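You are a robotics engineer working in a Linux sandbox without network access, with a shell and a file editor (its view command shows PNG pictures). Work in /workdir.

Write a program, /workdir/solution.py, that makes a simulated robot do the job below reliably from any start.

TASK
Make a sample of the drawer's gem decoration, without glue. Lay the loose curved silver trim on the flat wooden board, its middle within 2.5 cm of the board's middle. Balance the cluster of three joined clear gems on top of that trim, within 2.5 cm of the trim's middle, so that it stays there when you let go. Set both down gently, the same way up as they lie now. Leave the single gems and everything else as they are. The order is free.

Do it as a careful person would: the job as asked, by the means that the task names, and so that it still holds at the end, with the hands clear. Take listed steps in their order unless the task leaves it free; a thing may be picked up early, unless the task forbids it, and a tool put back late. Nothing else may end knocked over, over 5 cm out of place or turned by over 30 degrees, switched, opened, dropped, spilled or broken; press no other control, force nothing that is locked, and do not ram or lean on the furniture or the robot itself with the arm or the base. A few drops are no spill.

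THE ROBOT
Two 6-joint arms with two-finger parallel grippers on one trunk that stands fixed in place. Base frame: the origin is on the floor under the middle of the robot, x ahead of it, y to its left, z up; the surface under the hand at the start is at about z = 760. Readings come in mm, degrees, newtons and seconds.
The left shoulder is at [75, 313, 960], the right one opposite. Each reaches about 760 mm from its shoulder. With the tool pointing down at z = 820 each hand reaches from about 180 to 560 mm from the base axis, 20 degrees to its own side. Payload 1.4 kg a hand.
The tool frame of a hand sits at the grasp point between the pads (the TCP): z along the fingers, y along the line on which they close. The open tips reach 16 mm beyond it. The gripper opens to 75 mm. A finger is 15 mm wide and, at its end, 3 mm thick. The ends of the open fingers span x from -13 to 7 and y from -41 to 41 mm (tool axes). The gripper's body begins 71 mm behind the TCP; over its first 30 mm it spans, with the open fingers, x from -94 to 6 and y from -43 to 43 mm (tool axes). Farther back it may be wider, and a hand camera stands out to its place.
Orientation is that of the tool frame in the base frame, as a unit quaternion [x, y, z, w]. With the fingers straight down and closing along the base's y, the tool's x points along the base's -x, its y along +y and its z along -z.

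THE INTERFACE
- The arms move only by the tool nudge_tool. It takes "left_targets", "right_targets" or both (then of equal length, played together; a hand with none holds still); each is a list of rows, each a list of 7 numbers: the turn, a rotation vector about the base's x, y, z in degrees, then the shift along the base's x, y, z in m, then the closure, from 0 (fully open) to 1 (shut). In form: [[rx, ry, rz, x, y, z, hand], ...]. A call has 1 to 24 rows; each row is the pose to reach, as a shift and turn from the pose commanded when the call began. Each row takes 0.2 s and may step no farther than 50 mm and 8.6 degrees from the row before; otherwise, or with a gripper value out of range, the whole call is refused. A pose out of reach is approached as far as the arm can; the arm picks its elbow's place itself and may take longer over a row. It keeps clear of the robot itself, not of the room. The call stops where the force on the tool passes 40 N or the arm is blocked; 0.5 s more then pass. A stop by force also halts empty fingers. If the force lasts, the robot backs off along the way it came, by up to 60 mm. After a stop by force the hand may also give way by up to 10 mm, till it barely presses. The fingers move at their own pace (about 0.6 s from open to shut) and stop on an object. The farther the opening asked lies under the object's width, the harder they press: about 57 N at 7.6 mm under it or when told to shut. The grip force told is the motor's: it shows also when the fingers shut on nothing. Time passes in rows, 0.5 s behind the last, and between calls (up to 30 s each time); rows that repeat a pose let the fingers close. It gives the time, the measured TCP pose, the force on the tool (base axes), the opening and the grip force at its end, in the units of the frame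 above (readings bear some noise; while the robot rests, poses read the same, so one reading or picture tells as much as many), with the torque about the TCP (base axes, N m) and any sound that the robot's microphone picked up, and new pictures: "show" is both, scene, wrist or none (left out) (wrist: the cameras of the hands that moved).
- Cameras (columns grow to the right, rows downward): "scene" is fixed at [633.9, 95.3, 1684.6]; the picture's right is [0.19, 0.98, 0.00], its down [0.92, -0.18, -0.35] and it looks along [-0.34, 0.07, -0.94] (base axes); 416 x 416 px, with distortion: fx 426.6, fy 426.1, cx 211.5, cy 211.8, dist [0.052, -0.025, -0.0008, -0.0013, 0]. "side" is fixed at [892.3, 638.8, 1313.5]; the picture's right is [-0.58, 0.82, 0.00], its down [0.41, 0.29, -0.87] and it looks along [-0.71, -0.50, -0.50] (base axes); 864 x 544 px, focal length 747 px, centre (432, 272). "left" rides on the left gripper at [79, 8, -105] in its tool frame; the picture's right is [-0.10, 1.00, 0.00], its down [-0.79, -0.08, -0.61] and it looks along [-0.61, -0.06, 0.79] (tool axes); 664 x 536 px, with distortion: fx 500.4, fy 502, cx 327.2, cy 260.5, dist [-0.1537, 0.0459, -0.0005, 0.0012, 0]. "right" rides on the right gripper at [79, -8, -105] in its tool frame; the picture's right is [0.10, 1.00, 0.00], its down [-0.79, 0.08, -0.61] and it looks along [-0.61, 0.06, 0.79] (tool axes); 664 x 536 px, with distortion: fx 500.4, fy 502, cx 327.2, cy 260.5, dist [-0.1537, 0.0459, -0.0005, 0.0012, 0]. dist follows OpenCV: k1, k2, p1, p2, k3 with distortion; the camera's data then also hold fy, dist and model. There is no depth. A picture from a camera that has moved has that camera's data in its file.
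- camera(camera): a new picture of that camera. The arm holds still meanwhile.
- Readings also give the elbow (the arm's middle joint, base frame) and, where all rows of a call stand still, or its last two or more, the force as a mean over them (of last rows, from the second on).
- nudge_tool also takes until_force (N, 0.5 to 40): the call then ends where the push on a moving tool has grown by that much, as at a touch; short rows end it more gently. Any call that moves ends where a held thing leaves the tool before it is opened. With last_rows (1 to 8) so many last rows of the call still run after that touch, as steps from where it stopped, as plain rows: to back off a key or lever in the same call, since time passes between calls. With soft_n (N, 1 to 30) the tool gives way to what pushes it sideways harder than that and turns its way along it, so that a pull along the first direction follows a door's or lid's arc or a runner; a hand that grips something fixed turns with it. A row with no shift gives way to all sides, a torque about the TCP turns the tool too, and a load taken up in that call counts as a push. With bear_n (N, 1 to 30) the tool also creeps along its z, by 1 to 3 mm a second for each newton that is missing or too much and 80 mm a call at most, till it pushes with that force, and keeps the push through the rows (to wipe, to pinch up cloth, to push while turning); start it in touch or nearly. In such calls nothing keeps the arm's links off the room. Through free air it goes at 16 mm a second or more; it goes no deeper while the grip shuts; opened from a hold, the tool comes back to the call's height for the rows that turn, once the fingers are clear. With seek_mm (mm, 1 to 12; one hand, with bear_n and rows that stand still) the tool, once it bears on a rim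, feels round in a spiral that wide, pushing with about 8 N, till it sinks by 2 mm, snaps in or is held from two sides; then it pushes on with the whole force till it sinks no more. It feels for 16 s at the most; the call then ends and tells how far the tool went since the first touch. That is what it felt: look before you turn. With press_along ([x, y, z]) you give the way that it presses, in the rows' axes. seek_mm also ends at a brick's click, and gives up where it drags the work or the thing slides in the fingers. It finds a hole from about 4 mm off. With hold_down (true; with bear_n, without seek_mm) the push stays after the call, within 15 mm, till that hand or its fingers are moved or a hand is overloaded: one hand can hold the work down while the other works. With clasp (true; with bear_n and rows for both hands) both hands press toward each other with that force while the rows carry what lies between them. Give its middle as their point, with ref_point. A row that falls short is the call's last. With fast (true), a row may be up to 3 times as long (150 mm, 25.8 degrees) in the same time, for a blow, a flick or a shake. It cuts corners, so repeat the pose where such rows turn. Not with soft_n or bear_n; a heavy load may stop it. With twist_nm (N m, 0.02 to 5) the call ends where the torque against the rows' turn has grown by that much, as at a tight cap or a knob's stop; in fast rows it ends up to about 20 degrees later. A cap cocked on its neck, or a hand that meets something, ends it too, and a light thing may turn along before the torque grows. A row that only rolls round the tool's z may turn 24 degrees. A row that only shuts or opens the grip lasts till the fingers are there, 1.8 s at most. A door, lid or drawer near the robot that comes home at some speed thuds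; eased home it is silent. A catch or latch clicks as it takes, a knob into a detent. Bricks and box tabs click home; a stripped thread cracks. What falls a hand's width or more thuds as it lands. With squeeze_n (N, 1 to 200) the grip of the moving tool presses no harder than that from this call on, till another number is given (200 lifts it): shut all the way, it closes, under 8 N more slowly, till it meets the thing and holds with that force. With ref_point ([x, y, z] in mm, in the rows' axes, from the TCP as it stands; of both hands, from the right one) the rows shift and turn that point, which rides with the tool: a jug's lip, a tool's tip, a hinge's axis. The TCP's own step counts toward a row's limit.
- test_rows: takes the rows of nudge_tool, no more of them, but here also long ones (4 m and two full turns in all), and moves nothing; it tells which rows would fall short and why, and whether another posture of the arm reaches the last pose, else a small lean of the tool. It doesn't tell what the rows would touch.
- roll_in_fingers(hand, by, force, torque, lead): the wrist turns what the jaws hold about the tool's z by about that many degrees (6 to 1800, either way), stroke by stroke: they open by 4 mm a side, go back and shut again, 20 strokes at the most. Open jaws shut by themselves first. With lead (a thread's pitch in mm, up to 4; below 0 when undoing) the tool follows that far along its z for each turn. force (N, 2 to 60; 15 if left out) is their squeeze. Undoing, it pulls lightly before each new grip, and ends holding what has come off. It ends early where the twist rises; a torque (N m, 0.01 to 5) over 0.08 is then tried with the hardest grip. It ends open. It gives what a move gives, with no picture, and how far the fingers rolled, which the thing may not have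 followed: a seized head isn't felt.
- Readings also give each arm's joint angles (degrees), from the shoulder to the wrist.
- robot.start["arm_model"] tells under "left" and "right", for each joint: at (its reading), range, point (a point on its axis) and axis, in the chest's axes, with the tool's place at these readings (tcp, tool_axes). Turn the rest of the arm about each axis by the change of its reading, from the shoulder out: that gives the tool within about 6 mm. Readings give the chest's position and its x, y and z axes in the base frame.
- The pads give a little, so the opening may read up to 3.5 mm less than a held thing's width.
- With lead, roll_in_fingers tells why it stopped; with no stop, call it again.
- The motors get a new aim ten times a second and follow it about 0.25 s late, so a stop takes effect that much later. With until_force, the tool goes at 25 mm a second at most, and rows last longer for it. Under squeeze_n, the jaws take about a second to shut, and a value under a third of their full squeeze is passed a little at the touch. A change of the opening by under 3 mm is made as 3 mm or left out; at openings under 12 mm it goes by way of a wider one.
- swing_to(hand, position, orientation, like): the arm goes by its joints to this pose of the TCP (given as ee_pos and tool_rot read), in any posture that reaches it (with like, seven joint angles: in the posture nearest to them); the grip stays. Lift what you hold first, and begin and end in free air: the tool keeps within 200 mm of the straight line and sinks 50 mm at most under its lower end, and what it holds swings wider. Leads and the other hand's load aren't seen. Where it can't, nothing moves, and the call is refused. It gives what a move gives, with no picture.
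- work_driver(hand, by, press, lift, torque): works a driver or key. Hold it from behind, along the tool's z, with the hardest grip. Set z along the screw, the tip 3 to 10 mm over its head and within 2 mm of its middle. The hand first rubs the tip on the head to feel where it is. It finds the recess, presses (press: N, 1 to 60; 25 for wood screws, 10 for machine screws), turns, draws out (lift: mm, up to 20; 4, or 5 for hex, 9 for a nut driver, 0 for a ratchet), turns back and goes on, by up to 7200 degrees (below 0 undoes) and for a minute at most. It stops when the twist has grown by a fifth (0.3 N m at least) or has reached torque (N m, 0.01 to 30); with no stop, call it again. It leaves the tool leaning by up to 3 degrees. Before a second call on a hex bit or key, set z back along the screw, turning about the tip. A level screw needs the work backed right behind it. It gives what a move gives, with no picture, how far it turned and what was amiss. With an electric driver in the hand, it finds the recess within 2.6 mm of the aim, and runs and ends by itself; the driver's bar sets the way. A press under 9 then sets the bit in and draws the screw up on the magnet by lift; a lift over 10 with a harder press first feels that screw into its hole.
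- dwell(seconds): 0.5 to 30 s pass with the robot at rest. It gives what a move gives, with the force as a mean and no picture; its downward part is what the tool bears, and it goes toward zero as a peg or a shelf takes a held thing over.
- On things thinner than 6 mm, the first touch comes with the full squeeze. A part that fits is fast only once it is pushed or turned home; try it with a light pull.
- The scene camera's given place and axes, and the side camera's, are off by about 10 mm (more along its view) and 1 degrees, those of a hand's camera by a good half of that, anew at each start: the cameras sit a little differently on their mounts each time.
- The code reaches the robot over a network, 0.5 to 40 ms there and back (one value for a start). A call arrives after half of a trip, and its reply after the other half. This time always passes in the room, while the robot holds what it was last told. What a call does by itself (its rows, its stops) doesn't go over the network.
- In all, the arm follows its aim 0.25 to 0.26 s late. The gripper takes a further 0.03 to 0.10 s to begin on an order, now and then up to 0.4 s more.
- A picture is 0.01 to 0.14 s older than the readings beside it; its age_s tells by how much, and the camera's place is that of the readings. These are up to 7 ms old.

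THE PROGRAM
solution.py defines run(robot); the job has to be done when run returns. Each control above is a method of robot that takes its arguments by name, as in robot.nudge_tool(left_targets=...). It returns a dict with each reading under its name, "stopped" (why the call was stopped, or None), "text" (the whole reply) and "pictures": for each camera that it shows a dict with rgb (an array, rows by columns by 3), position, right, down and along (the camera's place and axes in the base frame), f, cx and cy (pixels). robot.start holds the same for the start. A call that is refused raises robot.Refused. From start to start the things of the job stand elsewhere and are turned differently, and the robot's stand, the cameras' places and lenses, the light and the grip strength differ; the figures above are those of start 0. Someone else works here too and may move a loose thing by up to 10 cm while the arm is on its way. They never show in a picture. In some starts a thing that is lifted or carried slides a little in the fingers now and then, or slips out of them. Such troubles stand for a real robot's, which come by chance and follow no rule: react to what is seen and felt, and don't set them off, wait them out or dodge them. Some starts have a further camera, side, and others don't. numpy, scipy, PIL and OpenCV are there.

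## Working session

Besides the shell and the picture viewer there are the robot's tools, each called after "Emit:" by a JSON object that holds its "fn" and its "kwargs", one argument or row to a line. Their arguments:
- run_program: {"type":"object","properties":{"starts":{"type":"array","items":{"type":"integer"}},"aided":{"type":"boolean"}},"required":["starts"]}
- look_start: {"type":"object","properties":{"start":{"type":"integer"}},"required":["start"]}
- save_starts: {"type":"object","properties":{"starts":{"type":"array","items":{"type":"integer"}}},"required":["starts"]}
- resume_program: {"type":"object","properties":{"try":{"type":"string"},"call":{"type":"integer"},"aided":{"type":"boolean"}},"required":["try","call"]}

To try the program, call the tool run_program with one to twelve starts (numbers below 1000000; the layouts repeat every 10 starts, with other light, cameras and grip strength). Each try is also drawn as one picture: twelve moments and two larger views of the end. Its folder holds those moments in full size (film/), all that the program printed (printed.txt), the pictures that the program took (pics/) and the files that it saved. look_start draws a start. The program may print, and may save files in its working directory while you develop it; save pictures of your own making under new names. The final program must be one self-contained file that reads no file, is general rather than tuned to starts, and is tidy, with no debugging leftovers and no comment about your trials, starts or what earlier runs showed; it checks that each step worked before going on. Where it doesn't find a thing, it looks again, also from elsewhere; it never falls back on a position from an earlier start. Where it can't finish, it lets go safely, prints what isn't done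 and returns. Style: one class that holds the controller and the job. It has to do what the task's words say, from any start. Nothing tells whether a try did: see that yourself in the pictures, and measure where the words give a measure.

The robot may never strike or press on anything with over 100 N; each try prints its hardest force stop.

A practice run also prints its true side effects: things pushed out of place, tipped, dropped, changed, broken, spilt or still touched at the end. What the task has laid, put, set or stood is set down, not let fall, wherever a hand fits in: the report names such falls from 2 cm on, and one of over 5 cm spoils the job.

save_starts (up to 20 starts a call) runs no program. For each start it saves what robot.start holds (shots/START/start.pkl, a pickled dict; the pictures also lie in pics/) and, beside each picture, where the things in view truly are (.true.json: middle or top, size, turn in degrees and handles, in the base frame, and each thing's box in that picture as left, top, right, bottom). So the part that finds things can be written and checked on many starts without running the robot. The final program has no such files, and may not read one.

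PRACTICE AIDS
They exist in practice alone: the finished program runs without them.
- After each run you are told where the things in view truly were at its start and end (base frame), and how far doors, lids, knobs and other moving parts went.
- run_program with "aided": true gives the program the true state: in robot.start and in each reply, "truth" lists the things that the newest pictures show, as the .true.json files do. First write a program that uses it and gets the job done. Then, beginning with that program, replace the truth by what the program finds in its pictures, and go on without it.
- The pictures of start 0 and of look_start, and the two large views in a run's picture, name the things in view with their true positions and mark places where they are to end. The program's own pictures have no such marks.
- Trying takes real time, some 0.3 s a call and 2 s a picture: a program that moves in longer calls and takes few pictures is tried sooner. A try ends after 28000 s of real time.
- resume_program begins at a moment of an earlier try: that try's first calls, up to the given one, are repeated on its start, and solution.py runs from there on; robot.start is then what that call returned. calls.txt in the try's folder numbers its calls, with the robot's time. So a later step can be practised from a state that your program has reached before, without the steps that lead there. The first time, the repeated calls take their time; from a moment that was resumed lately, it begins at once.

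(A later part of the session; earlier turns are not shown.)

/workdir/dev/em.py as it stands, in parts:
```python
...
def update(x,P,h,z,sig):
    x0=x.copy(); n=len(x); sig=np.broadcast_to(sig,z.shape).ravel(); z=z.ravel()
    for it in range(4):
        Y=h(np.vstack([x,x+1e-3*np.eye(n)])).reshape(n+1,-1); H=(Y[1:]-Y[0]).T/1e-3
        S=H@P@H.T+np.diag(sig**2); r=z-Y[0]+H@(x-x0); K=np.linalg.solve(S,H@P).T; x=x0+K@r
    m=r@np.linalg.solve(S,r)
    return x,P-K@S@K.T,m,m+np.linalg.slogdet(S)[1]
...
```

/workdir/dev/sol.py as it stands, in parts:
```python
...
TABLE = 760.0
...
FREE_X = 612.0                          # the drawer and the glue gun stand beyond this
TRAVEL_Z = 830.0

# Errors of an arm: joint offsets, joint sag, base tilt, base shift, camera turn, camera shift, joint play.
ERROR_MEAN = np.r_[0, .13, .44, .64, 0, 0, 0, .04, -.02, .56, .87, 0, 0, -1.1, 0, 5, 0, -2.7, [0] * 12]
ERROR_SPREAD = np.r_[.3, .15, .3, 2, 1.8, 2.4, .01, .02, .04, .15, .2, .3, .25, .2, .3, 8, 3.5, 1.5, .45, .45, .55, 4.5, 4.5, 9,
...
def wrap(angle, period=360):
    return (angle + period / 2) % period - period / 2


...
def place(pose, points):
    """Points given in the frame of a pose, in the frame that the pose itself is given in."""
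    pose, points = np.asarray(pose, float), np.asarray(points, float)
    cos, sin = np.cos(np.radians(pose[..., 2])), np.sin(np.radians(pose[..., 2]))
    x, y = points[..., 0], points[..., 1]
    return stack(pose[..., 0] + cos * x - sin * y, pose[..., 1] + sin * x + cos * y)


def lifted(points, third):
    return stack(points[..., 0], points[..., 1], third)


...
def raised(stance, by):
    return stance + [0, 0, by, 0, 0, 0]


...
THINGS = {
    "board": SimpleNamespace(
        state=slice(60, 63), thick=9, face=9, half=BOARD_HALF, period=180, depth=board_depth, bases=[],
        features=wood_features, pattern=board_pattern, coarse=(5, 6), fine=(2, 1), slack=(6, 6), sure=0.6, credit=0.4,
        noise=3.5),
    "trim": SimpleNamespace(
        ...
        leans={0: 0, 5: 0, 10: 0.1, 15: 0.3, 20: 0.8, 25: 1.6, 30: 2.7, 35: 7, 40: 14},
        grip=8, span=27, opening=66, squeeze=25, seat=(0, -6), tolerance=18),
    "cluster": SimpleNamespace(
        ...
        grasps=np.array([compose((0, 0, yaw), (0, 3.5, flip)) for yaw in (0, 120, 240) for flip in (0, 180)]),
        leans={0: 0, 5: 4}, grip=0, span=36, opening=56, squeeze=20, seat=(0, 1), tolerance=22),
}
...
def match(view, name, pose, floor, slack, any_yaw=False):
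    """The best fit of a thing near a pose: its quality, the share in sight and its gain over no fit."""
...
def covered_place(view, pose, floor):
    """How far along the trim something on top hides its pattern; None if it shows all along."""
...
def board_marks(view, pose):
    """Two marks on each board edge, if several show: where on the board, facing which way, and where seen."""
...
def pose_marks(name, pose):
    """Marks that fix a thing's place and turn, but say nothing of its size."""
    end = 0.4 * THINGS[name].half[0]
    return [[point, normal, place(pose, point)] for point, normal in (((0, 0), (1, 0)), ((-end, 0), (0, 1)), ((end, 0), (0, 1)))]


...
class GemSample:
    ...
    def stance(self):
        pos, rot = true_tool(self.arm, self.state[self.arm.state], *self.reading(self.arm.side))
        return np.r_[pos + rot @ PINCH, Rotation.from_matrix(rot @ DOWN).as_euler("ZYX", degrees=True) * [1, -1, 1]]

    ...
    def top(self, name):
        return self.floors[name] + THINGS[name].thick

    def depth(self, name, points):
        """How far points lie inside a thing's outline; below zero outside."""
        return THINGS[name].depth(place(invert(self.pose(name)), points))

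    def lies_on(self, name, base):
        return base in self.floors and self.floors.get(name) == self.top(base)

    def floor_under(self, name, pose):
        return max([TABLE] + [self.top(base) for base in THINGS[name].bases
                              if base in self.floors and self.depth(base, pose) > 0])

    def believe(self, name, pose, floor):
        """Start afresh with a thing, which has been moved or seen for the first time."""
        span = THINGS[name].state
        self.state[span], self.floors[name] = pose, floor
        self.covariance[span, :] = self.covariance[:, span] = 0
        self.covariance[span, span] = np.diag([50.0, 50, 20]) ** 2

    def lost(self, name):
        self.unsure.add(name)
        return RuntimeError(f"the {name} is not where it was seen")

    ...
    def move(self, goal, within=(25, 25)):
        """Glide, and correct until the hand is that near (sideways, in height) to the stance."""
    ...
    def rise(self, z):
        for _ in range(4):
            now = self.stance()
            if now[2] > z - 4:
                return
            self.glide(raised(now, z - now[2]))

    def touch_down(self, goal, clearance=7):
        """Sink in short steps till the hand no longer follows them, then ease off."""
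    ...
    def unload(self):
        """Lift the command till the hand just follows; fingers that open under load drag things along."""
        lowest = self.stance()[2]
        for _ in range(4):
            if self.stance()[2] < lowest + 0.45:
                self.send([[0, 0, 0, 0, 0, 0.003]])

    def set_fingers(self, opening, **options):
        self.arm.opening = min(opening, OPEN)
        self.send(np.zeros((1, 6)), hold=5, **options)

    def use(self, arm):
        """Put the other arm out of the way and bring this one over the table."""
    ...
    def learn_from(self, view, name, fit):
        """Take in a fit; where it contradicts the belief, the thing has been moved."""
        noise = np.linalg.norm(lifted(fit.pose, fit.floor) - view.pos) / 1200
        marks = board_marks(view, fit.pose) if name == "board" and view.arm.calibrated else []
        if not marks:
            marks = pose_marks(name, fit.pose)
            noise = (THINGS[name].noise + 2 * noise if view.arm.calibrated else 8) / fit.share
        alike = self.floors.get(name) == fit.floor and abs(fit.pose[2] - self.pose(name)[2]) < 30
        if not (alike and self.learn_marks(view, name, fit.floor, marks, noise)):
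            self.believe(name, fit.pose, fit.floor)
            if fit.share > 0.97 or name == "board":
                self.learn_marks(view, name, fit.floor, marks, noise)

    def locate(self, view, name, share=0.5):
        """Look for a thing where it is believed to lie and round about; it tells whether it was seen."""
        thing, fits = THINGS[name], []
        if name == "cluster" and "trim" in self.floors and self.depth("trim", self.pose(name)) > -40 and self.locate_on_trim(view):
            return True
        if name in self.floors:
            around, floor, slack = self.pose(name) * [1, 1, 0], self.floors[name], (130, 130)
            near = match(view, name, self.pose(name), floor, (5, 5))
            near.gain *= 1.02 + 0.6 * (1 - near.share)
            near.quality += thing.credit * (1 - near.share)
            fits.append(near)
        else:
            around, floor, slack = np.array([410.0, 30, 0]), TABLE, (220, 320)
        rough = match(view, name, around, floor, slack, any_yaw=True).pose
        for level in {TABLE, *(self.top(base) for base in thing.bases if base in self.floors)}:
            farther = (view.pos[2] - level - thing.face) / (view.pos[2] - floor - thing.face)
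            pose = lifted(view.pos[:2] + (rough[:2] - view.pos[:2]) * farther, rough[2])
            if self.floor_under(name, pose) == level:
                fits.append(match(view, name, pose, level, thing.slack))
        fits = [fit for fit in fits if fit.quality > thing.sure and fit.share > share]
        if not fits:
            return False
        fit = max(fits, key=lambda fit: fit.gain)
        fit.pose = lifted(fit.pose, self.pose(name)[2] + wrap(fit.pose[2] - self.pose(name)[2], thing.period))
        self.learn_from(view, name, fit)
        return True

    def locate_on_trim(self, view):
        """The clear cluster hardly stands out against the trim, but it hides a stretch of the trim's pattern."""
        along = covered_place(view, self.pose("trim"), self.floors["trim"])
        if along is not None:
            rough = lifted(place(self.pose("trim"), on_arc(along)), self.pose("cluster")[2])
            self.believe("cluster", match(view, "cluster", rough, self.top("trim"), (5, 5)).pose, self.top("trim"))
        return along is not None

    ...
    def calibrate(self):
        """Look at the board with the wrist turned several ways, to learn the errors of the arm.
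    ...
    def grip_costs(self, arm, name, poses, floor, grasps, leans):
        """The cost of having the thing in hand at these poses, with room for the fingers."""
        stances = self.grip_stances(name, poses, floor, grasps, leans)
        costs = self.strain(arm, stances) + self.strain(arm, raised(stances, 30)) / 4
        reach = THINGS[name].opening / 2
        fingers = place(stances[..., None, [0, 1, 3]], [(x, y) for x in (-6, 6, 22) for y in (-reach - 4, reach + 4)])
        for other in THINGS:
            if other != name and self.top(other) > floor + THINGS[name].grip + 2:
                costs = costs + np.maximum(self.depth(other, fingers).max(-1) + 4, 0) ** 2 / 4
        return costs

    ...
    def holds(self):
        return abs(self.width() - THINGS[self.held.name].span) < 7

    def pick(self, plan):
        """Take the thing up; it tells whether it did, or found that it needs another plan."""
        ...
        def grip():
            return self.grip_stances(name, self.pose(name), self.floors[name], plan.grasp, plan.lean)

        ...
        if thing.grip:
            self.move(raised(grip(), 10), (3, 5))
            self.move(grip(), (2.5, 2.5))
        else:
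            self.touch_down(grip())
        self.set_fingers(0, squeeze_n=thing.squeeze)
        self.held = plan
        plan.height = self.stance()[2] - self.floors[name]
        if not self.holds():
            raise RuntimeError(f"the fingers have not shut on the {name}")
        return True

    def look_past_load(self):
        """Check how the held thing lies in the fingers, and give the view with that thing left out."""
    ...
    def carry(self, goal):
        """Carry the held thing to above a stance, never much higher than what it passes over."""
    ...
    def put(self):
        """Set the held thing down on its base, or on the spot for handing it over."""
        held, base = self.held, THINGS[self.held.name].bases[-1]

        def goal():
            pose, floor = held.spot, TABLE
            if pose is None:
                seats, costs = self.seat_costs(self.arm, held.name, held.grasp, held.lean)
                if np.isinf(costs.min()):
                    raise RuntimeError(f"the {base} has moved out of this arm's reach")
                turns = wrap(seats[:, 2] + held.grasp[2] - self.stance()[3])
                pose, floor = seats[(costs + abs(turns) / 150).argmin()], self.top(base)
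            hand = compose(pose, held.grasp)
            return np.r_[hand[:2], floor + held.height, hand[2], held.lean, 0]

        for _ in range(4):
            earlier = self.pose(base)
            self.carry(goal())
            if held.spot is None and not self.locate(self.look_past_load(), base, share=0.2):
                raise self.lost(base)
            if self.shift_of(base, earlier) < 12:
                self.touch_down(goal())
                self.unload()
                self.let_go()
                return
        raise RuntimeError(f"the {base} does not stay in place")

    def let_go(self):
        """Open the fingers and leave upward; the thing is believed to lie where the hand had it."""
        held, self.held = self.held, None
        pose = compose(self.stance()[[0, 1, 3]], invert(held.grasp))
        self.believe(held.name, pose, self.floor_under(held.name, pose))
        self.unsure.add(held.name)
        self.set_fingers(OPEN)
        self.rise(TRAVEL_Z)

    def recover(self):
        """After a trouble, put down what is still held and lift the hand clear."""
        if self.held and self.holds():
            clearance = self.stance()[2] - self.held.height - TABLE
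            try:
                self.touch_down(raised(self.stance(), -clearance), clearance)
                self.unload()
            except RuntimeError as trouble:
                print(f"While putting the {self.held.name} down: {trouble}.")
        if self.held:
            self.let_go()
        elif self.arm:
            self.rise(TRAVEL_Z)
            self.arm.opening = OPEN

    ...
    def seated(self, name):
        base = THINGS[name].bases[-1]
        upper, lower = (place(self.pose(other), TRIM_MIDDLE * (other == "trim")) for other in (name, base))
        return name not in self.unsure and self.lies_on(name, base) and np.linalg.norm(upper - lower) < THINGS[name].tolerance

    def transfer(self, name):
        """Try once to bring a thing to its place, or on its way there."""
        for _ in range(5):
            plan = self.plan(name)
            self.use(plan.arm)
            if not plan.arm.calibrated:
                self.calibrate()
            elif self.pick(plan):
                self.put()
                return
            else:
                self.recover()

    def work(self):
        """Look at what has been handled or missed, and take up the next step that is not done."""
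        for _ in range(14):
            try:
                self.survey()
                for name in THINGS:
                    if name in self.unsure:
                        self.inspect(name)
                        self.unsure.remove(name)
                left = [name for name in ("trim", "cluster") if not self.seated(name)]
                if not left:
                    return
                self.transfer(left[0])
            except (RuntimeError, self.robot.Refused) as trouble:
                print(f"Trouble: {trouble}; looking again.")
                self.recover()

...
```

View /tmp/s.png

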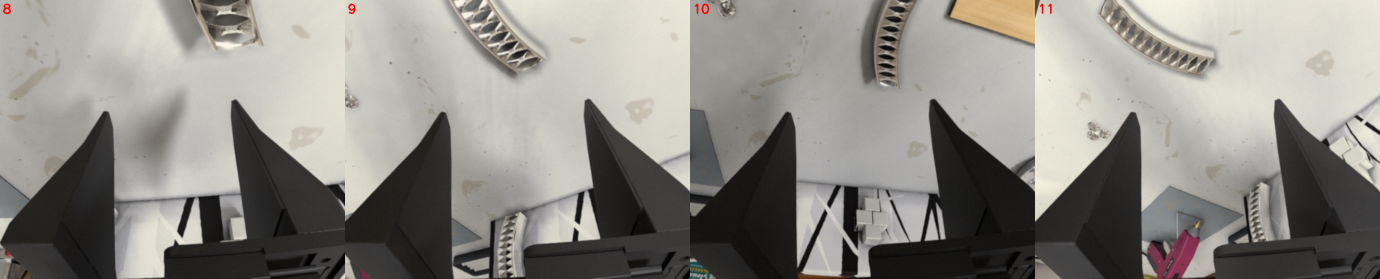

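```bash
cd /workdir && python3 - <<'E'
import glob,re,numpy as np
for f in sorted(glob.glob('runs/01[13]_*/trace.txt')):
    L=open(f).read().split('\n'); out=[]
    for i,l in enumerate(L):
        if l.startswith(' inhand') and 'match trim fine' in L[i+1]:
            m=re.search(r'q=([\d.-]+) share=([\d.]+)',L[i+1]); 
            loc=[x for x in L[i:i+9] if x.startswith(' locate')][0]
            a=np.array(re.search(r'-> \[(.*?)\]',L[i+1]).group(1).split(),float); b=np.array(re.search(r'pose=\[(.*?)\]',loc).group(1).split(),float)
            out.append(f'q={m[1]} sh={m[2]} d={(a-b).round(1)}')
    print(f[5:16],out)
E
```

```text
011_start26 ['q=0.36 sh=0.56 d=[-4.8  0.4  4. ]']
011_start29 ['q=0.76 sh=0.55 d=[-0.3  1.4  0. ]']
011_start31 ['q=0.80 sh=0.55 d=[0.2 0.4 0.7]']
011_start33 ['q=0.72 sh=0.61 d=[0.6 1.6 0. ]']
011_start35 ['q=0.75 sh=0.50 d=[0.  0.  0.7]']
011_start36 ['q=0.72 sh=0.42 d=[-0.8  0.8  0. ]']
011_start40 ['q=0.73 sh=0.46 d=[1.1 0.6 0.7]']
011_start42 ['q=0.82 sh=0.52 d=[1.3 0.2 0.7]']
011_start44 ['q=0.72 sh=0.45 d=[1.9 0.2 0. ]']
011_start47 ['q=0.81 sh=0.56 d=[ 0.9  0.4 -0.7]']
013_start26 ['q=0.72 sh=0.38 d=[-1.3  0.7  0. ]']
013_start33 ['q=0.76 sh=0.60 d=[0.2 1.2 0.1]']
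013_start36 ['q=0.74 sh=0.41 d=[-1.3  0.7  0. ]']
013_start41 ['q=0.78 sh=0.52 d=[0. 0. 0.]']
013_start42 ['q=0.82 sh=0.50 d=[ 0.9 -0.1  0. ]']
013_start43 ['q=0.76 sh=0.51 d=[ 0.7  1.8 -0.6]']
013_start45 ['q=0.57 sh=0.46 d=[ 0.5 -0.2 -1.5]']
013_start46 ['q=0.60 sh=0.34 d=[-0.5  0.5  0.8]']
013_start47 ['q=0.81 sh=0.57 d=[ 0.4  0.  -0.7]']
013_start48 ['q=0.55 sh=0.51 d=[23.9 36.2 17.4]', 'q=0.50 sh=0.47 d=[ 54.2  48.1 170. ]']
013_start49 ['q=0.79 sh=0.48 d=[-0.7  2.  -0.7]']
013_start50 ['q=0.80 sh=0.53 d=[0.6 0.3 0.6]']
```

```bash
cd /workdir && python3 - <<'E'
s=open('dev/sol.py').read()
def rep(a,b,n=1):
    global s
    assert s.count(a)==n,(a,s.count(a)); s=s.replace(a,b)
def between(a,b,new):
    global s
    i=s.index(a); j=s.index(b,i); s=s[:i]+new+s[j:]
between("    def locate(self","    def locate_on_trim",'''    def fit_in_place(self, view, name):
        """The fit where the thing is believed to lie; it is favoured the more, the less of it is in sight."""
        fit = match(view, name, self.pose(name), self.floors[name], (5.5, 7))
        fit.gain *= 1.02 + 0.6 * (1 - fit.share)
        fit.quality += THINGS[name].credit * (1 - fit.share)
        return fit

    def fits_elsewhere(self, view, name):
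        """The best fit round about where the thing lay, or on the whole table, for each height it may lie at."""
        thing, floor = THINGS[name], self.floors.get(name, TABLE)
        around, slack = (self.pose(name) * [1, 1, 0], (130, 130)) if name in self.floors else (WORK_MIDDLE, (220, 320))
        rough = match(view, name, around, floor, slack, any_yaw=True).pose
        for level in {TABLE, *(self.top(base) for base in thing.bases if base in self.floors)}:
            farther = (view.pos[2] - level - thing.face) / (view.pos[2] - floor - thing.face)
            pose = lifted(view.pos[:2] + (rough[:2] - view.pos[:2]) * farther, rough[2])
            if self.floor_under(name, pose) == level:
                yield match(view, name, pose, level, thing.slack)

    def locate(self, view, name, share=0.5, anywhere=True):
        """Look for a thing of which at least this share is in sight; it tells whether it was seen."""
        if name == "cluster" and self.locate_on_trim(view):
            return True
        fits = [self.fit_in_place(view, name)] if name in self.floors else []
        if anywhere:
            fits += self.fits_elsewhere(view, name)
        fits = [fit for fit in fits if fit.quality > THINGS[name].sure and fit.share > share]
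        if fits:
            self.learn_from(view, name, max(fits, key=lambda fit: fit.gain))
        return bool(fits)

''')
rep('''        along = covered_place(view, self.pose("trim"), self.floors["trim"])
''','''        near = "trim" in self.floors and self.depth("trim", self.pose("cluster")) > -40
        along = covered_place(view, self.pose("trim"), self.floors["trim"]) if near else None
''')
rep('''        noise = np.linalg.norm(lifted(fit.pose, fit.floor) - view.pos) / 1200
''','''        turned = wrap(fit.pose[2] - self.pose(name)[2], THINGS[name].period)
        pose = lifted(fit.pose, self.pose(name)[2] + turned)
        noise = np.linalg.norm(lifted(pose, fit.floor) - view.pos) / 1200
''')
rep('''board_marks(view, fit.pose) if name == "board" and''','''board_marks(view, pose) if name == "board" and''')
rep("marks = pose_marks(name, fit.pose)","marks = pose_marks(name, pose)")
rep("abs(fit.pose[2] - self.pose(name)[2]) < 30","abs(turned) < 30")
rep("self.believe(name, fit.pose, fit.floor)","self.believe(name, pose, fit.floor)")
rep("TRAVEL_Z = 830.0\n","TRAVEL_Z = 830.0\nWORK_MIDDLE = np.array([410.0, 30, 0])\nTOLERANCE = 22.0                        # from middle to middle, with room for the error of measuring\n")
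rep(", tolerance=18","");rep(", tolerance=22","")
rep("< THINGS[name].tolerance","< TOLERANCE")
rep('''        reach = THINGS[name].opening / 2
        fingers = place(stances[..., None, [0, 1, 3]], [(x, y) for x in (-6, 6, 22) for y in (-reach - 4, reach + 4)])
''','''        sides = np.outer((-1, 1), (THINGS[name].span / 2, THINGS[name].opening / 2 + 4)).ravel()
        fingers = place(stances[..., None, [0, 1, 3]], [(x, y) for x in (-6, 6, 22) for y in sides])
''')
between("        self.unsure.add(name)\n        if thing.grip:","        if not self.holds():\n            raise RuntimeError(f\"the fingers",'''        self.unsure.update(other for other in THINGS if other == name or self.lies_on(other, name))
        if thing.grip or self.lies_on(name, "trim"):
            self.move(raised(grip(), 10), (3, 5))
            self.move(grip(), (2.5, 2))
        else:
            self.touch_down(grip())
        self.set_fingers(0, squeeze_n=thing.squeeze)
        self.held = plan
        plan.origin = self.stance()
        plan.height = plan.origin[2] - self.floors[name]
''')
between("        for _ in range(4):\n            earlier = self.pose(base)","    def let_go",'''        self.carry(goal())
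        if held.spot is None and not self.locate(self.look_past_load(), base, share=0.2, anywhere=False):
            raise self.lost(base)
        self.touch_down(goal())
        self.unload()
        self.let_go()

''')
between("    def recover(self)","        if self.held:\n            self.let_go()",'''    def carry_back(self):
        held = self.held
        self.rise(max(self.top("board"), self.floor_under(held.name, self.stance())) + held.height + 14)
        self.move(raised(held.origin, self.stance()[2] - held.origin[2]), (6, 8))

    def set_down_here(self):
        clearance = self.stance()[2] - self.held.height - TABLE
        self.touch_down(raised(self.stance(), -clearance), clearance)
        self.unload()

    def recover(self):
        """After a trouble, put back what is still held and lift the hand clear."""
        for step in (self.carry_back, self.set_down_here):
            if self.held and self.holds():
                try:
                    step()
                except (RuntimeError, self.robot.Refused) as trouble:
                    print(f"While putting the {self.held.name} back: {trouble}.")
''')
between("    def transfer(self","    def work(self",'''    def transfer(self, name):
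        """Go one step toward having a thing in its place."""
        plan = self.plan(name)
        self.use(plan.arm)
        if not plan.arm.calibrated:
            self.calibrate()
        elif self.pick(plan):
            self.put()
        else:
            self.recover()

''')
rep("for _ in range(14):","for _ in range(24):")
open('dev/sol.py','w').write(s)
E
cat dev/sol.py dev/debug.py > solution.py; python3 -c "import solution" ; rm -f trace.txt; grep -n "unsure" dev/sol.py
```

```text
383:        self.unsure = set()
438:        self.unsure.add(name)
752:        self.unsure.update(name for name in THINGS if self.lies_on(name, "board"))
851:        self.unsure.update(other for other in THINGS if other == name or self.lies_on(other, name))
920:        self.unsure.add(held.name)
953:        return name not in self.unsure and self.lies_on(name, base) and np.linalg.norm(upper - lower) < TOLERANCE
972:                    if name in self.unsure:
974:                        self.unsure.remove(name)
```

Emit:
{"fn": "run_program", "kwargs": {
  "starts": [48,51,52,53,54,55,56,57,58,59,60,61],
  "aided": true
}}

```text
start 48: the program ran to its end; ended at 276 s after 102 calls; force stops 0; side effects: none; picture: runs/014_start48/film.png
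truly, at the start (base frame, mm): silver trim middle [497.0, -34.0, 772.0], turned -90.0 degrees; trial board middle [367.0, 131.0, 764.0], turned -91.0 degrees; gem cluster middle [308.0, -173.0, 763.0], turned -98.0 degrees; glue gun switch middle [655.0, -302.0, 887.0], slid to 0.0 (shut 0.0, open 10.0); glue stick middle [655.0, -352.0, 893.0], turned -90.0 degrees; hot glue gun middle [655.0, -328.0, 832.0], turned 90.0 degrees; glue gun trigger middle [655.0, -330.0, 808.0], slid to -0.0 (shut 0.0, open 14.0)
truly, at the end (base frame, mm): silver trim middle [367.0, 131.0, 781.0], turned -3.0 degrees; trial board middle [367.0, 131.0, 764.0], turned -91.0 degrees; gem cluster middle [377.0, 131.0, 796.0], turned 69.0 degrees; clear gem middle [578.0, 413.0, 767.0], turned -137.0 degrees; glue gun switch middle [655.0, -302.0, 887.0], slid to 0.0 (shut 0.0, open 10.0); clear gem middle [586.0, 438.0, 767.0], turned 154.0 degrees; clear gem middle [599.0, 397.0, 767.0], turned -8.0 degrees; white dish middle [605.0, 425.0, 773.0], turned -90.0 degrees; clear gem middle [607.0, 421.0, 767.0], turned -133.0 degrees; glue stick middle [655.0, -352.0, 893.0], turned -90.0 degrees; clear gem middle [614.0, 443.0, 767.0], turned -67.0 degrees; hot glue gun middle [655.0, -328.0, 832.0], turned 90.0 degrees
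truly, parts that move: glue gun switch slides from 0 (shut) to 10 (open) mm: 0 at the start, 0 to 0 on the way, 0 at the end; glue gun trigger slides from 0 (shut) to 14 (open) mm: -0 at the start, -0 to -0 on the way, -0 at the end
Done: the trim lies on the board.
Done: the cluster lies on the trim.

start 51: the program ran to its end; ended at 554 s after 199 calls; force stops 0; side effects: none; picture: runs/014_start51/film.png
truly, at the start (base frame, mm): silver trim middle [454.0, 16.0, 772.0], turned -90.0 degrees; trial board middle [294.0, 199.0, 764.0], turned 64.0 degrees; gem cluster middle [340.0, -181.0, 763.0], turned -113.0 degrees; hot glue gun middle [605.0, -328.0, 832.0], turned 90.0 degrees; silicone mat middle [605.0, -300.0, 761.0], turned -90.0 degrees; clear gem middle [528.0, 413.0, 767.0], turned -137.0 degrees; clear gem middle [549.0, 397.0, 767.0], turned -8.0 degrees; clear gem middle [536.0, 438.0, 767.0], turned 154.0 degrees; clear gem middle [557.0, 421.0, 767.0], turned -133.0 degrees; white dish middle [555.0, 425.0, 773.0], turned -90.0 degrees; clear gem middle [564.0, 443.0, 767.0], turned -67.0 degrees
truly, at the end (base frame, mm): silver trim middle [294.0, 197.0, 781.0], turned -30.0 degrees; trial board middle [294.0, 199.0, 764.0], turned 64.0 degrees; gem cluster middle [299.0, 192.0, 796.0], turned -54.0 degrees; hot glue gun cord middle [446.0, -669.0, 771.0]; hot glue gun middle [605.0, -328.0, 832.0], turned 90.0 degrees; glue gun trigger middle [605.0, -330.0, 808.0], slid to -0.0 (shut 0.0, open 14.0); silicone mat middle [605.0, -300.0, 761.0], turned -90.0 degrees
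truly, parts that move: glue gun trigger slides from 0 (shut) to 14 (open) mm: -0 at the start, -0 to -0 on the way, -0 at the end; glue gun switch slides from 0 (shut) to 10 (open) mm: 0 at the start, 0 to 0 on the way, 0 at the end
Done: the trim lies on the board.
Done: the cluster lies on the trim.

start 52: the program ran to its end; ended at 255 s after 97 calls; force stops 0; side effects: none; picture: runs/014_start52/film.png
truly, at the start (base frame, mm): silver trim middle [503.0, -60.0, 772.0], turned -90.0 degrees; trial board middle [403.0, 164.0, 764.0], turned -6.0 degrees; gem cluster middle [437.0, 3.0, 763.0], turned -83.0 degrees; glue stick middle [655.0, -352.0, 893.0], turned -90.0 degrees; hot glue gun middle [655.0, -328.0, 832.0], turned 90.0 degrees; clear gem middle [599.0, 397.0, 767.0], turned -8.0 degrees; silicone mat middle [655.0, -300.0, 761.0], turned -90.0 degrees
truly, at the end (base frame, mm): silver trim middle [416.0, 163.0, 781.0], turned -92.0 degrees; trial board middle [403.0, 164.0, 764.0], turned -6.0 degrees; gem cluster middle [419.0, 158.0, 796.0], turned 59.0 degrees; hot glue gun cord middle [496.0, -669.0, 771.0]
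truly, parts that move: glue gun trigger slides from 0 (shut) to 14 (open) mm: -0 at the start, -0 to -0 on the way, -0 at the end; glue gun switch slides from 0 (shut) to 10 (open) mm: 0 at the start, 0 to 0 on the way, 0 at the end
Done: the trim lies on the board.
Done: the cluster lies on the trim.

start 53: the program ran to its end; ended at 549 s after 213 calls; force stops 0; side effects: none; picture: runs/014_start53/film.png
truly, at the start (base frame, mm): silver trim middle [539.0, 98.0, 772.0], turned -90.0 degrees; trial board middle [375.0, 275.0, 764.0], turned 87.0 degrees; gem cluster middle [447.0, -76.0, 763.0], turned -14.0 degrees; clear gem middle [628.0, 463.0, 767.0], turned -137.0 degrees
truly, at the end (base frame, mm): silver trim middle [378.0, 277.0, 781.0], turned -2.0 degrees; trial board middle [375.0, 275.0, 764.0], turned 87.0 degrees; gem cluster middle [390.0, 275.0, 796.0], turned 27.0 degrees; hot glue gun cord middle [546.0, -619.0, 771.0]
Trouble: the cluster is not where it was seen; looking again.
Done: the trim lies on the board.
Done: the cluster lies on the trim.

start 54: the program ran to its end; ended at 424 s after 160 calls; force stops 0; side effects: none; picture: runs/014_start54/film.png
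truly, at the start (base frame, mm): silver trim middle [564.0, 30.0, 772.0], turned -90.0 degrees; trial board middle [491.0, 230.0, 764.0], turned -172.0 degrees; gem cluster middle [487.0, -112.0, 763.0], turned 91.0 degrees; clear gem middle [628.0, 463.0, 767.0], turned -137.0 degrees; clear gem middle [649.0, 447.0, 767.0], turned -8.0 degrees; clear gem middle [657.0, 471.0, 767.0], turned -133.0 degrees; white dish middle [655.0, 475.0, 773.0], turned -90.0 degrees
truly, at the end (base frame, mm): silver trim middle [493.0, 230.0, 781.0], turned -83.0 degrees; trial board middle [491.0, 230.0, 764.0], turned -172.0 degrees; gem cluster middle [491.0, 225.0, 796.0], turned -114.0 degrees; hot glue gun plug middle [410.0, -788.0, 930.0], turned 180.0 degrees; hot glue gun cord middle [546.0, -619.0, 771.0]
truly, parts that move: glue gun switch slides from 0 (shut) to 10 (open) mm: 0 at the start, 0 to 0 on the way, 0 at the end; glue gun trigger slides from 0 (shut) to 14 (open) mm: -0 at the start, -0 to -0 on the way, -0 at the end
Done: the trim lies on the board.
Done: the cluster lies on the trim.

start 55: the program ran to its end; ended at 390 s after 131 calls; force stops 0; side effects: none; picture: runs/014_start55/film.png
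truly, at the start (base frame, mm): silver trim middle [451.0, 78.0, 772.0], turned -90.0 degrees; trial board middle [283.0, 131.0, 764.0], turned 78.0 degrees; gem cluster middle [373.0, -145.0, 763.0], turned 18.0 degrees; hot glue gun middle [605.0, -328.0, 832.0], turned 90.0 degrees; silicone mat middle [605.0, -300.0, 761.0], turned -90.0 degrees; clear gem middle [528.0, 413.0, 767.0], turned -137.0 degrees; clear gem middle [549.0, 397.0, 767.0], turned -8.0 degrees; clear gem middle [536.0, 438.0, 767.0], turned 154.0 degrees; clear gem middle [557.0, 421.0, 767.0], turned -133.0 degrees; white dish middle [555.0, 425.0, 773.0], turned -90.0 degrees; glue stick middle [752.0, -220.0, 769.0], turned 1.0 degrees; clear gem middle [564.0, 443.0, 767.0], turned -67.0 degrees; clear gem middle [585.0, 427.0, 767.0], turned -128.0 degrees; glue stick middle [766.0, -224.0, 769.0], turned 1.0 degrees
truly, at the end (base frame, mm): silver trim middle [281.0, 131.0, 781.0], turned -16.0 degrees; trial board middle [283.0, 131.0, 764.0], turned 78.0 degrees; gem cluster middle [289.0, 129.0, 796.0], turned 61.0 degrees; clear gem middle [528.0, 413.0, 767.0], turned -137.0 degrees; clear gem middle [536.0, 438.0, 767.0], turned 154.0 degrees; clear gem middle [549.0, 397.0, 767.0], turned -8.0 degrees; white dish middle [555.0, 425.0, 773.0], turned -90.0 degrees; clear gem middle [557.0, 421.0, 767.0], turned -133.0 degrees; clear gem middle [564.0, 443.0, 767.0], turned -67.0 degrees; hot glue gun middle [605.0, -328.0, 832.0], turned 90.0 degrees; clear gem middle [585.0, 427.0, 767.0], turned -128.0 degrees; silicone mat middle [605.0, -300.0, 761.0], turned -90.0 degrees
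truly, parts that move: glue gun trigger slides from 0 (shut) to 14 (open) mm: -0 at the start, -0 to -0 on the way, -0 at the end
Done: the trim lies on the board.
Done: the cluster lies on the trim.

start 56: the program ran to its end; ended at 256 s after 97 calls; force stops 0; side effects: none; picture: runs/014_start56/film.png
truly, at the start (base frame, mm): silver trim middle [520.0, -49.0, 772.0], turned -90.0 degrees; trial board middle [382.0, 122.0, 764.0], turned 105.0 degrees; gem cluster middle [421.0, -100.0, 763.0], turned -175.0 degrees; hot glue gun middle [705.0, -378.0, 832.0], turned 90.0 degrees; silicone mat middle [705.0, -350.0, 761.0], turned -90.0 degrees
truly, at the end (base frame, mm): silver trim middle [381.0, 123.0, 781.0], turned 16.0 degrees; trial board middle [382.0, 122.0, 764.0], turned 105.0 degrees; gem cluster middle [389.0, 127.0, 796.0], turned 179.0 degrees
Done: the trim lies on the board.
Done: the cluster lies on the trim.

start 57: the program ran to its end; ended at 240 s after 93 calls; force stops 0; side effects: none; picture: runs/014_start57/film.png
truly, at the start (base frame, mm): silver trim middle [436.0, 126.0, 772.0], turned -90.0 degrees; trial board middle [290.0, 100.0, 764.0], turned -90.0 degrees; gem cluster middle [269.0, -46.0, 763.0], turned 2.0 degrees; clear gem middle [528.0, 413.0, 767.0], turned -137.0 degrees; clear gem middle [549.0, 397.0, 767.0], turned -8.0 degrees; clear gem middle [536.0, 438.0, 767.0], turned 154.0 degrees; clear gem middle [557.0, 421.0, 767.0], turned -133.0 degrees; white dish middle [555.0, 425.0, 773.0], turned -90.0 degrees; clear gem middle [564.0, 443.0, 767.0], turned -67.0 degrees
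truly, at the end (base frame, mm): silver trim middle [295.0, 104.0, 781.0], turned 175.0 degrees; trial board middle [290.0, 100.0, 764.0], turned -90.0 degrees; gem cluster middle [289.0, 98.0, 796.0], turned -33.0 degrees; hot glue gun cord middle [446.0, -669.0, 771.0]; glue stick middle [605.0, -352.0, 893.0], turned -90.0 degrees; glue gun switch middle [605.0, -302.0, 887.0], slid to 0.0 (shut 0.0, open 10.0); hot glue gun middle [605.0, -328.0, 832.0], turned 90.0 degrees; glue gun trigger middle [605.0, -330.0, 808.0], slid to -0.0 (shut 0.0, open 14.0); clear gem middle [528.0, 413.0, 767.0], turned -137.0 degrees; clear gem middle [549.0, 397.0, 767.0], turned -8.0 degrees; clear gem middle [536.0, 438.0, 767.0], turned 154.0 degrees
truly, parts that move: glue gun trigger slides from 0 (shut) to 14 (open) mm: -0 at the start, -0 to -0 on the way, -0 at the end; glue gun switch slides from 0 (shut) to 10 (open) mm: 0 at the start, 0 to 0 on the way, 0 at the end
Done: the trim lies on the board.
Done: the cluster lies on the trim.

start 58: the program ran to its end; ended at 316 s after 106 calls; force stops 0; side effects: none; picture: runs/014_start58/film.png
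truly, at the start (base frame, mm): silver trim middle [497.0, -34.0, 772.0], turned -90.0 degrees; trial board middle [367.0, 131.0, 764.0], turned -91.0 degrees; gem cluster middle [308.0, -173.0, 763.0], turned -98.0 degrees; glue gun switch middle [655.0, -302.0, 887.0], slid to 0.0 (shut 0.0, open 10.0); glue stick middle [655.0, -352.0, 893.0], turned -90.0 degrees; hot glue gun middle [655.0, -328.0, 832.0], turned 90.0 degrees; glue gun trigger middle [655.0, -330.0, 808.0], slid to -0.0 (shut 0.0, open 14.0); silicone mat middle [655.0, -300.0, 761.0], turned -90.0 degrees; clear gem middle [578.0, 413.0, 767.0], turned -137.0 degrees
truly, at the end (base frame, mm): silver trim middle [364.0, 129.0, 781.0], turned -19.0 degrees; trial board middle [367.0, 131.0, 764.0], turned -91.0 degrees; gem cluster middle [372.0, 124.0, 796.0], turned 68.0 degrees; clear gem middle [578.0, 413.0, 767.0], turned -137.0 degrees; clear gem middle [586.0, 438.0, 767.0], turned 154.0 degrees; glue gun switch middle [655.0, -302.0, 887.0], slid to 0.0 (shut 0.0, open 10.0); clear gem middle [599.0, 397.0, 767.0], turned -8.0 degrees; white dish middle [605.0, 425.0, 773.0], turned -90.0 degrees; clear gem middle [607.0, 421.0, 767.0], turned -133.0 degrees; glue stick middle [655.0, -352.0, 893.0], turned -90.0 degrees; clear gem middle [614.0, 443.0, 767.0], turned -67.0 degrees; hot glue gun middle [655.0, -328.0, 832.0], turned 90.0 degrees
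truly, parts that move: glue gun switch slides from 0 (shut) to 10 (open) mm: 0 at the start, 0 to 0 on the way, 0 at the end; glue gun trigger slides from 0 (shut) to 14 (open) mm: -0 at the start, -0 to -0 on the way, -0 at the end
Trouble: the trim is not where it was seen; looking again.
Done: the trim lies on the board.
Done: the cluster lies on the trim.

start 59: the program ran to its end; ended at 310 s after 112 calls; force stops 0; side effects: none; picture: runs/014_start59/film.png
truly, at the start (base frame, mm): silver trim middle [519.0, 124.0, 772.0], turned -90.0 degrees; trial board middle [333.0, 70.0, 764.0], turned 81.0 degrees; gem cluster middle [471.0, -95.0, 763.0], turned 100.0 degrees; clear gem middle [578.0, 413.0, 767.0], turned -137.0 degrees; clear gem middle [599.0, 397.0, 767.0], turned -8.0 degrees; clear gem middle [607.0, 421.0, 767.0], turned -133.0 degrees; white dish middle [605.0, 425.0, 773.0], turned -90.0 degrees; clear gem middle [614.0, 443.0, 767.0], turned -67.0 degrees; clear gem middle [635.0, 427.0, 767.0], turned -128.0 degrees
truly, at the end (base frame, mm): silver trim middle [332.0, 67.0, 781.0], turned 169.0 degrees; trial board middle [333.0, 70.0, 764.0], turned 81.0 degrees; gem cluster middle [328.0, 70.0, 796.0], turned 141.0 degrees; white dish middle [605.0, 425.0, 773.0], turned -90.0 degrees; glue stick middle [655.0, -352.0, 893.0], turned -90.0 degrees
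Done: the trim lies on the board.
Done: the cluster lies on the trim.

start 60: the program ran to its end; ended at 257 s after 101 calls; force stops 0; side effects: none; picture: runs/014_start60/film.png
truly, at the start (base frame, mm): silver trim middle [518.0, 146.0, 772.0], turned -90.0 degrees; trial board middle [346.0, 73.0, 764.0], turned -102.0 degrees; gem cluster middle [385.0, -109.0, 763.0], turned 135.0 degrees; clear gem middle [578.0, 413.0, 767.0], turned -137.0 degrees; clear gem middle [599.0, 397.0, 767.0], turned -8.0 degrees; glue gun switch middle [655.0, -302.0, 887.0], slid to 0.0 (shut 0.0, open 10.0); clear gem middle [586.0, 438.0, 767.0], turned 154.0 degrees; white dish middle [605.0, 425.0, 773.0], turned -90.0 degrees; clear gem middle [607.0, 421.0, 767.0], turned -133.0 degrees; clear gem middle [614.0, 443.0, 767.0], turned -67.0 degrees; hot glue gun middle [655.0, -328.0, 832.0], turned 90.0 degrees; clear gem middle [635.0, 427.0, 767.0], turned -128.0 degrees; glue stick middle [655.0, -352.0, 893.0], turned -90.0 degrees; silicone mat middle [655.0, -300.0, 761.0], turned -90.0 degrees
truly, at the end (base frame, mm): silver trim middle [345.0, 69.0, 781.0], turned -17.0 degrees; trial board middle [346.0, 73.0, 764.0], turned -102.0 degrees; gem cluster middle [349.0, 70.0, 796.0], turned -163.0 degrees; hot glue gun cord middle [496.0, -669.0, 771.0]
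truly, parts that move: glue gun switch slides from 0 (shut) to 10 (open) mm: 0 at the start, 0 to 0 on the way, 0 at the end
Done: the trim lies on the board.
Done: the cluster lies on the trim.

start 61: the program ran to its end; ended at 694 s after 260 calls; force stops 0; side effects: none; picture: runs/014_start61/film.png
truly, at the start (base frame, mm): silver trim middle [454.0, 16.0, 772.0], turned -90.0 degrees; trial board middle [294.0, 199.0, 764.0], turned 64.0 degrees; gem cluster middle [340.0, -181.0, 763.0], turned -113.0 degrees; clear gem middle [528.0, 413.0, 767.0], turned -137.0 degrees; clear gem middle [549.0, 397.0, 767.0], turned -8.0 degrees; clear gem middle [536.0, 438.0, 767.0], turned 154.0 degrees
truly, at the end (base frame, mm): silver trim middle [290.0, 195.0, 781.0], turned -32.0 degrees; trial board middle [294.0, 199.0, 764.0], turned 64.0 degrees; gem cluster middle [295.0, 190.0, 796.0], turned -58.0 degrees; hot glue gun cord middle [446.0, -669.0, 771.0]; hot glue gun middle [605.0, -328.0, 832.0], turned 90.0 degrees; glue gun trigger middle [605.0, -330.0, 808.0], slid to -0.0 (shut 0.0, open 14.0); clear gem middle [528.0, 413.0, 767.0], turned -137.0 degrees; clear gem middle [549.0, 397.0, 767.0], turned -8.0 degrees; silicone mat middle [605.0, -300.0, 761.0], turned -90.0 degrees
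truly, parts that move: glue gun trigger slides from 0 (shut) to 14 (open) mm: -0 at the start, -0 to -0 on the way, -0 at the end; glue gun switch slides from 0 (shut) to 10 (open) mm: 0 at the start, 0 to 0 on the way, 0 at the end
Trouble: the cluster is not where it was seen; looking again.
Done: the trim lies on the board.
Done: the cluster lies on the trim.
```

```bash
cd /workdir; cp dev/sol.py dev/sol_v4.py; cat > dev/tr2.sh <<'E'
#!/bin/bash
# tr2.sh RUN : very compact trace (no calibration looks)
grep -v '^  c\|match\| moved\|learn\|mount\|believe\|CALIB' /workdir/runs/*$1/trace.txt | grep -v "locate board" | sed 's/\[[0-9.]*s\]//; s/ z=.*tilt=[0-9]*//; s/floor=/f=/; s/ err=\[[^]]*\]//; s/  */ /g; s/\[ /[/g; s/^ locate//; s/truth=(array(//; s/ stance=.*//; s/touched goal=.* off/touched off/' | awk '/^LOOK/{l=$2;n=1;next} /^(PLAN|PICK|PUT| touched| !!)/{printf "\n%s",$0;next} {if(n){printf "\nL%s",l;n=0}; printf " |%s",$0}' | cut -c1-${2:-200}; echo
E
chmod +x dev/tr2.sh; dev/tr2.sh 014_start61
```

```text
L0 | trim False pose=[0. 0. 0.] f=None  | on trim False  | cluster True pose=[346. -180. -54.] f=760.0 
L1 | trim False pose=[0. 0. 0.] f=None 
L2 | trim True pose=[452.4 20. -4. ] f=760.0 
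PLAN trim left grasp=[0. 0. 0.] lean=5.0 spot=None 
PLAN trim left grasp=[0. 0. 0.] lean=5.0 spot=None 
L20 | trim True pose=[458.3 3.1 -1.1] f=760.0 REL=[1.7 0.1 -0.5] 
L21 | trim True pose=[458.8 3.1 -0.6] f=760.0 REL=[2.2 0.1 0. ] 
PICKED True w=27.2 
L22 | inhand grasp=[0. 0. 0.] [299.9, 190.3, 58. ]), 800.0, 3)
 touched off=[-0.6 -0.8 -2.2 -0.3 -0.4 0.1] 
PUT 
L23 | trim True pose=[301.1 186.2 57. ] f=769.0 REL=[-0.2 -0.6 -0.2] 
PLAN cluster right grasp=[0. 3.5 0. ] lean=0.0 spot=[290. -150. -54.] 
L29 | trim True pose=[298.7 188.4 57.4] f=769.0 REL=[0.1 -0.6 -0.2] 
PLAN cluster right grasp=[0. 3.5 0. ] lean=0.0 spot=[290. -150. -53.9] 
L30 | on trim False  | cluster True pose=[343.8 -182.9 -53.9] f=760.0 REL=[2.5 -0.3 -0.5] 
L31 | on trim False  | cluster True pose=[343.2 -182. -53.9] f=760.0 REL=[3.1 0.6 -0.5] 
 touched off=[-1. -0.3 -0.7 0.1 0. -0.3] 
PICKED True w=35.6 
 touched off=[2.9 2.1 0.3 -0.1 0. 0.6] 
PUT 
L32 | trim False pose=[298.7 188.4 57.4] f=769.0 REL=[0.1 -0.6 -0.2]  | on trim False  | cluster True pose=[289.6 -150.7 -54. ] f=760.0 REL=[0.8 0.6 -0.6] 
PLAN cluster left grasp=[3. -1.8 240. ] lean=0.0 spot=None 
L33 | on trim False  | cluster True pose=[288.9 -151.8 -54. ] f=760.0 REL=[-0.4 1. -0.6] 
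L34 | on trim False  | cluster False pose=[288.9 -151.8 -54. ] f=760.0 REL=[-55.2 75.1 0.4] 
 !! pick RuntimeError('the cluster is not where it was seen')
L35 | trim False pose=[299. 188.3 57.4] f=769.0 REL=[0.1 -0.6 -0.2]  | on trim False  | cluster False pose=[288.9 -151.8 -54. ] f=760.0 REL=[-55.2 75.1 0.4] 
L36 | trim False pose=[299. 188.3 57.4] f=769.0 REL=[0.1 -0.6 -0.2]  | on trim False  | cluster True pose=[378.7 -133.1 -54. ] f=760.0 REL=[-1.2 1. 0.4] 
PLAN cluster right grasp=[0. 3.5 0. ] lean=0.0 spot=[290. -150. -54.] 
L37 | on trim False  | cluster True pose=[380.3 -131.9 -54. ] f=760.0 REL=[0.3 0.3 0.4] 
L38 | on trim False  | cluster True pose=[380.1 -131. -54. ] f=760.0 REL=[0.9 0.9 0.3] 
 touched off=[0.2 0.4 -0.3 0.1 0.3 0. ] 
PICKED True w=35.6 
 touched off=[-1.9 0.5 -0.3 0.3 -0.6 -0.2] 
PUT 
L39 | trim False pose=[299.2 188.5 57.4] f=769.0 REL=[0.1 -0.6 -0.2]  | on trim False  | cluster True pose=[286.9 -150.2 -51.8] f=760.0 REL=[0.7 2. 0.5] 
PLAN cluster left grasp=[3. -1.8 240. ] lean=0.0 spot=None 
L40 | on trim False  | cluster True pose=[287. -150.7 -51.8] f=760.0 REL=[0.2 1.6 0.5] 
L41 | on trim False  | cluster True pose=[287.5 -150.5 -52.7] f=760.0 REL=[0.6 1.2 -0.4] 
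 touched off=[0.7 -0.8 0.8 -360. -0.2 0.4] 
PICKED True w=35.6 
L42 | inhand grasp=[4. 0. 244.] [316.8, 137.9, 108. ]), 813.0, 0)
L43 | inhand grasp=[4. 0. 244.] [293.6, 193.3, 117. ]), 812.0, 0) | trim True pose=[299.1 188.5 57.6] f=769.0 REL=[0. -0.7 -0. ] 
 touched off=[2.9 -1.5 -1.6 -720. -0.1 0.1] 
PUT 
L44 | trim True pose=[298.9 188.6 57.7] f=769.0 REL=[-0. -0.5 -0. ]  | on trim True  | cluster True pose=[296.3 188.7 -364.2] f=793.0 REL=[1.7 3.3 -6. ]  |cpu 139.590588915
```

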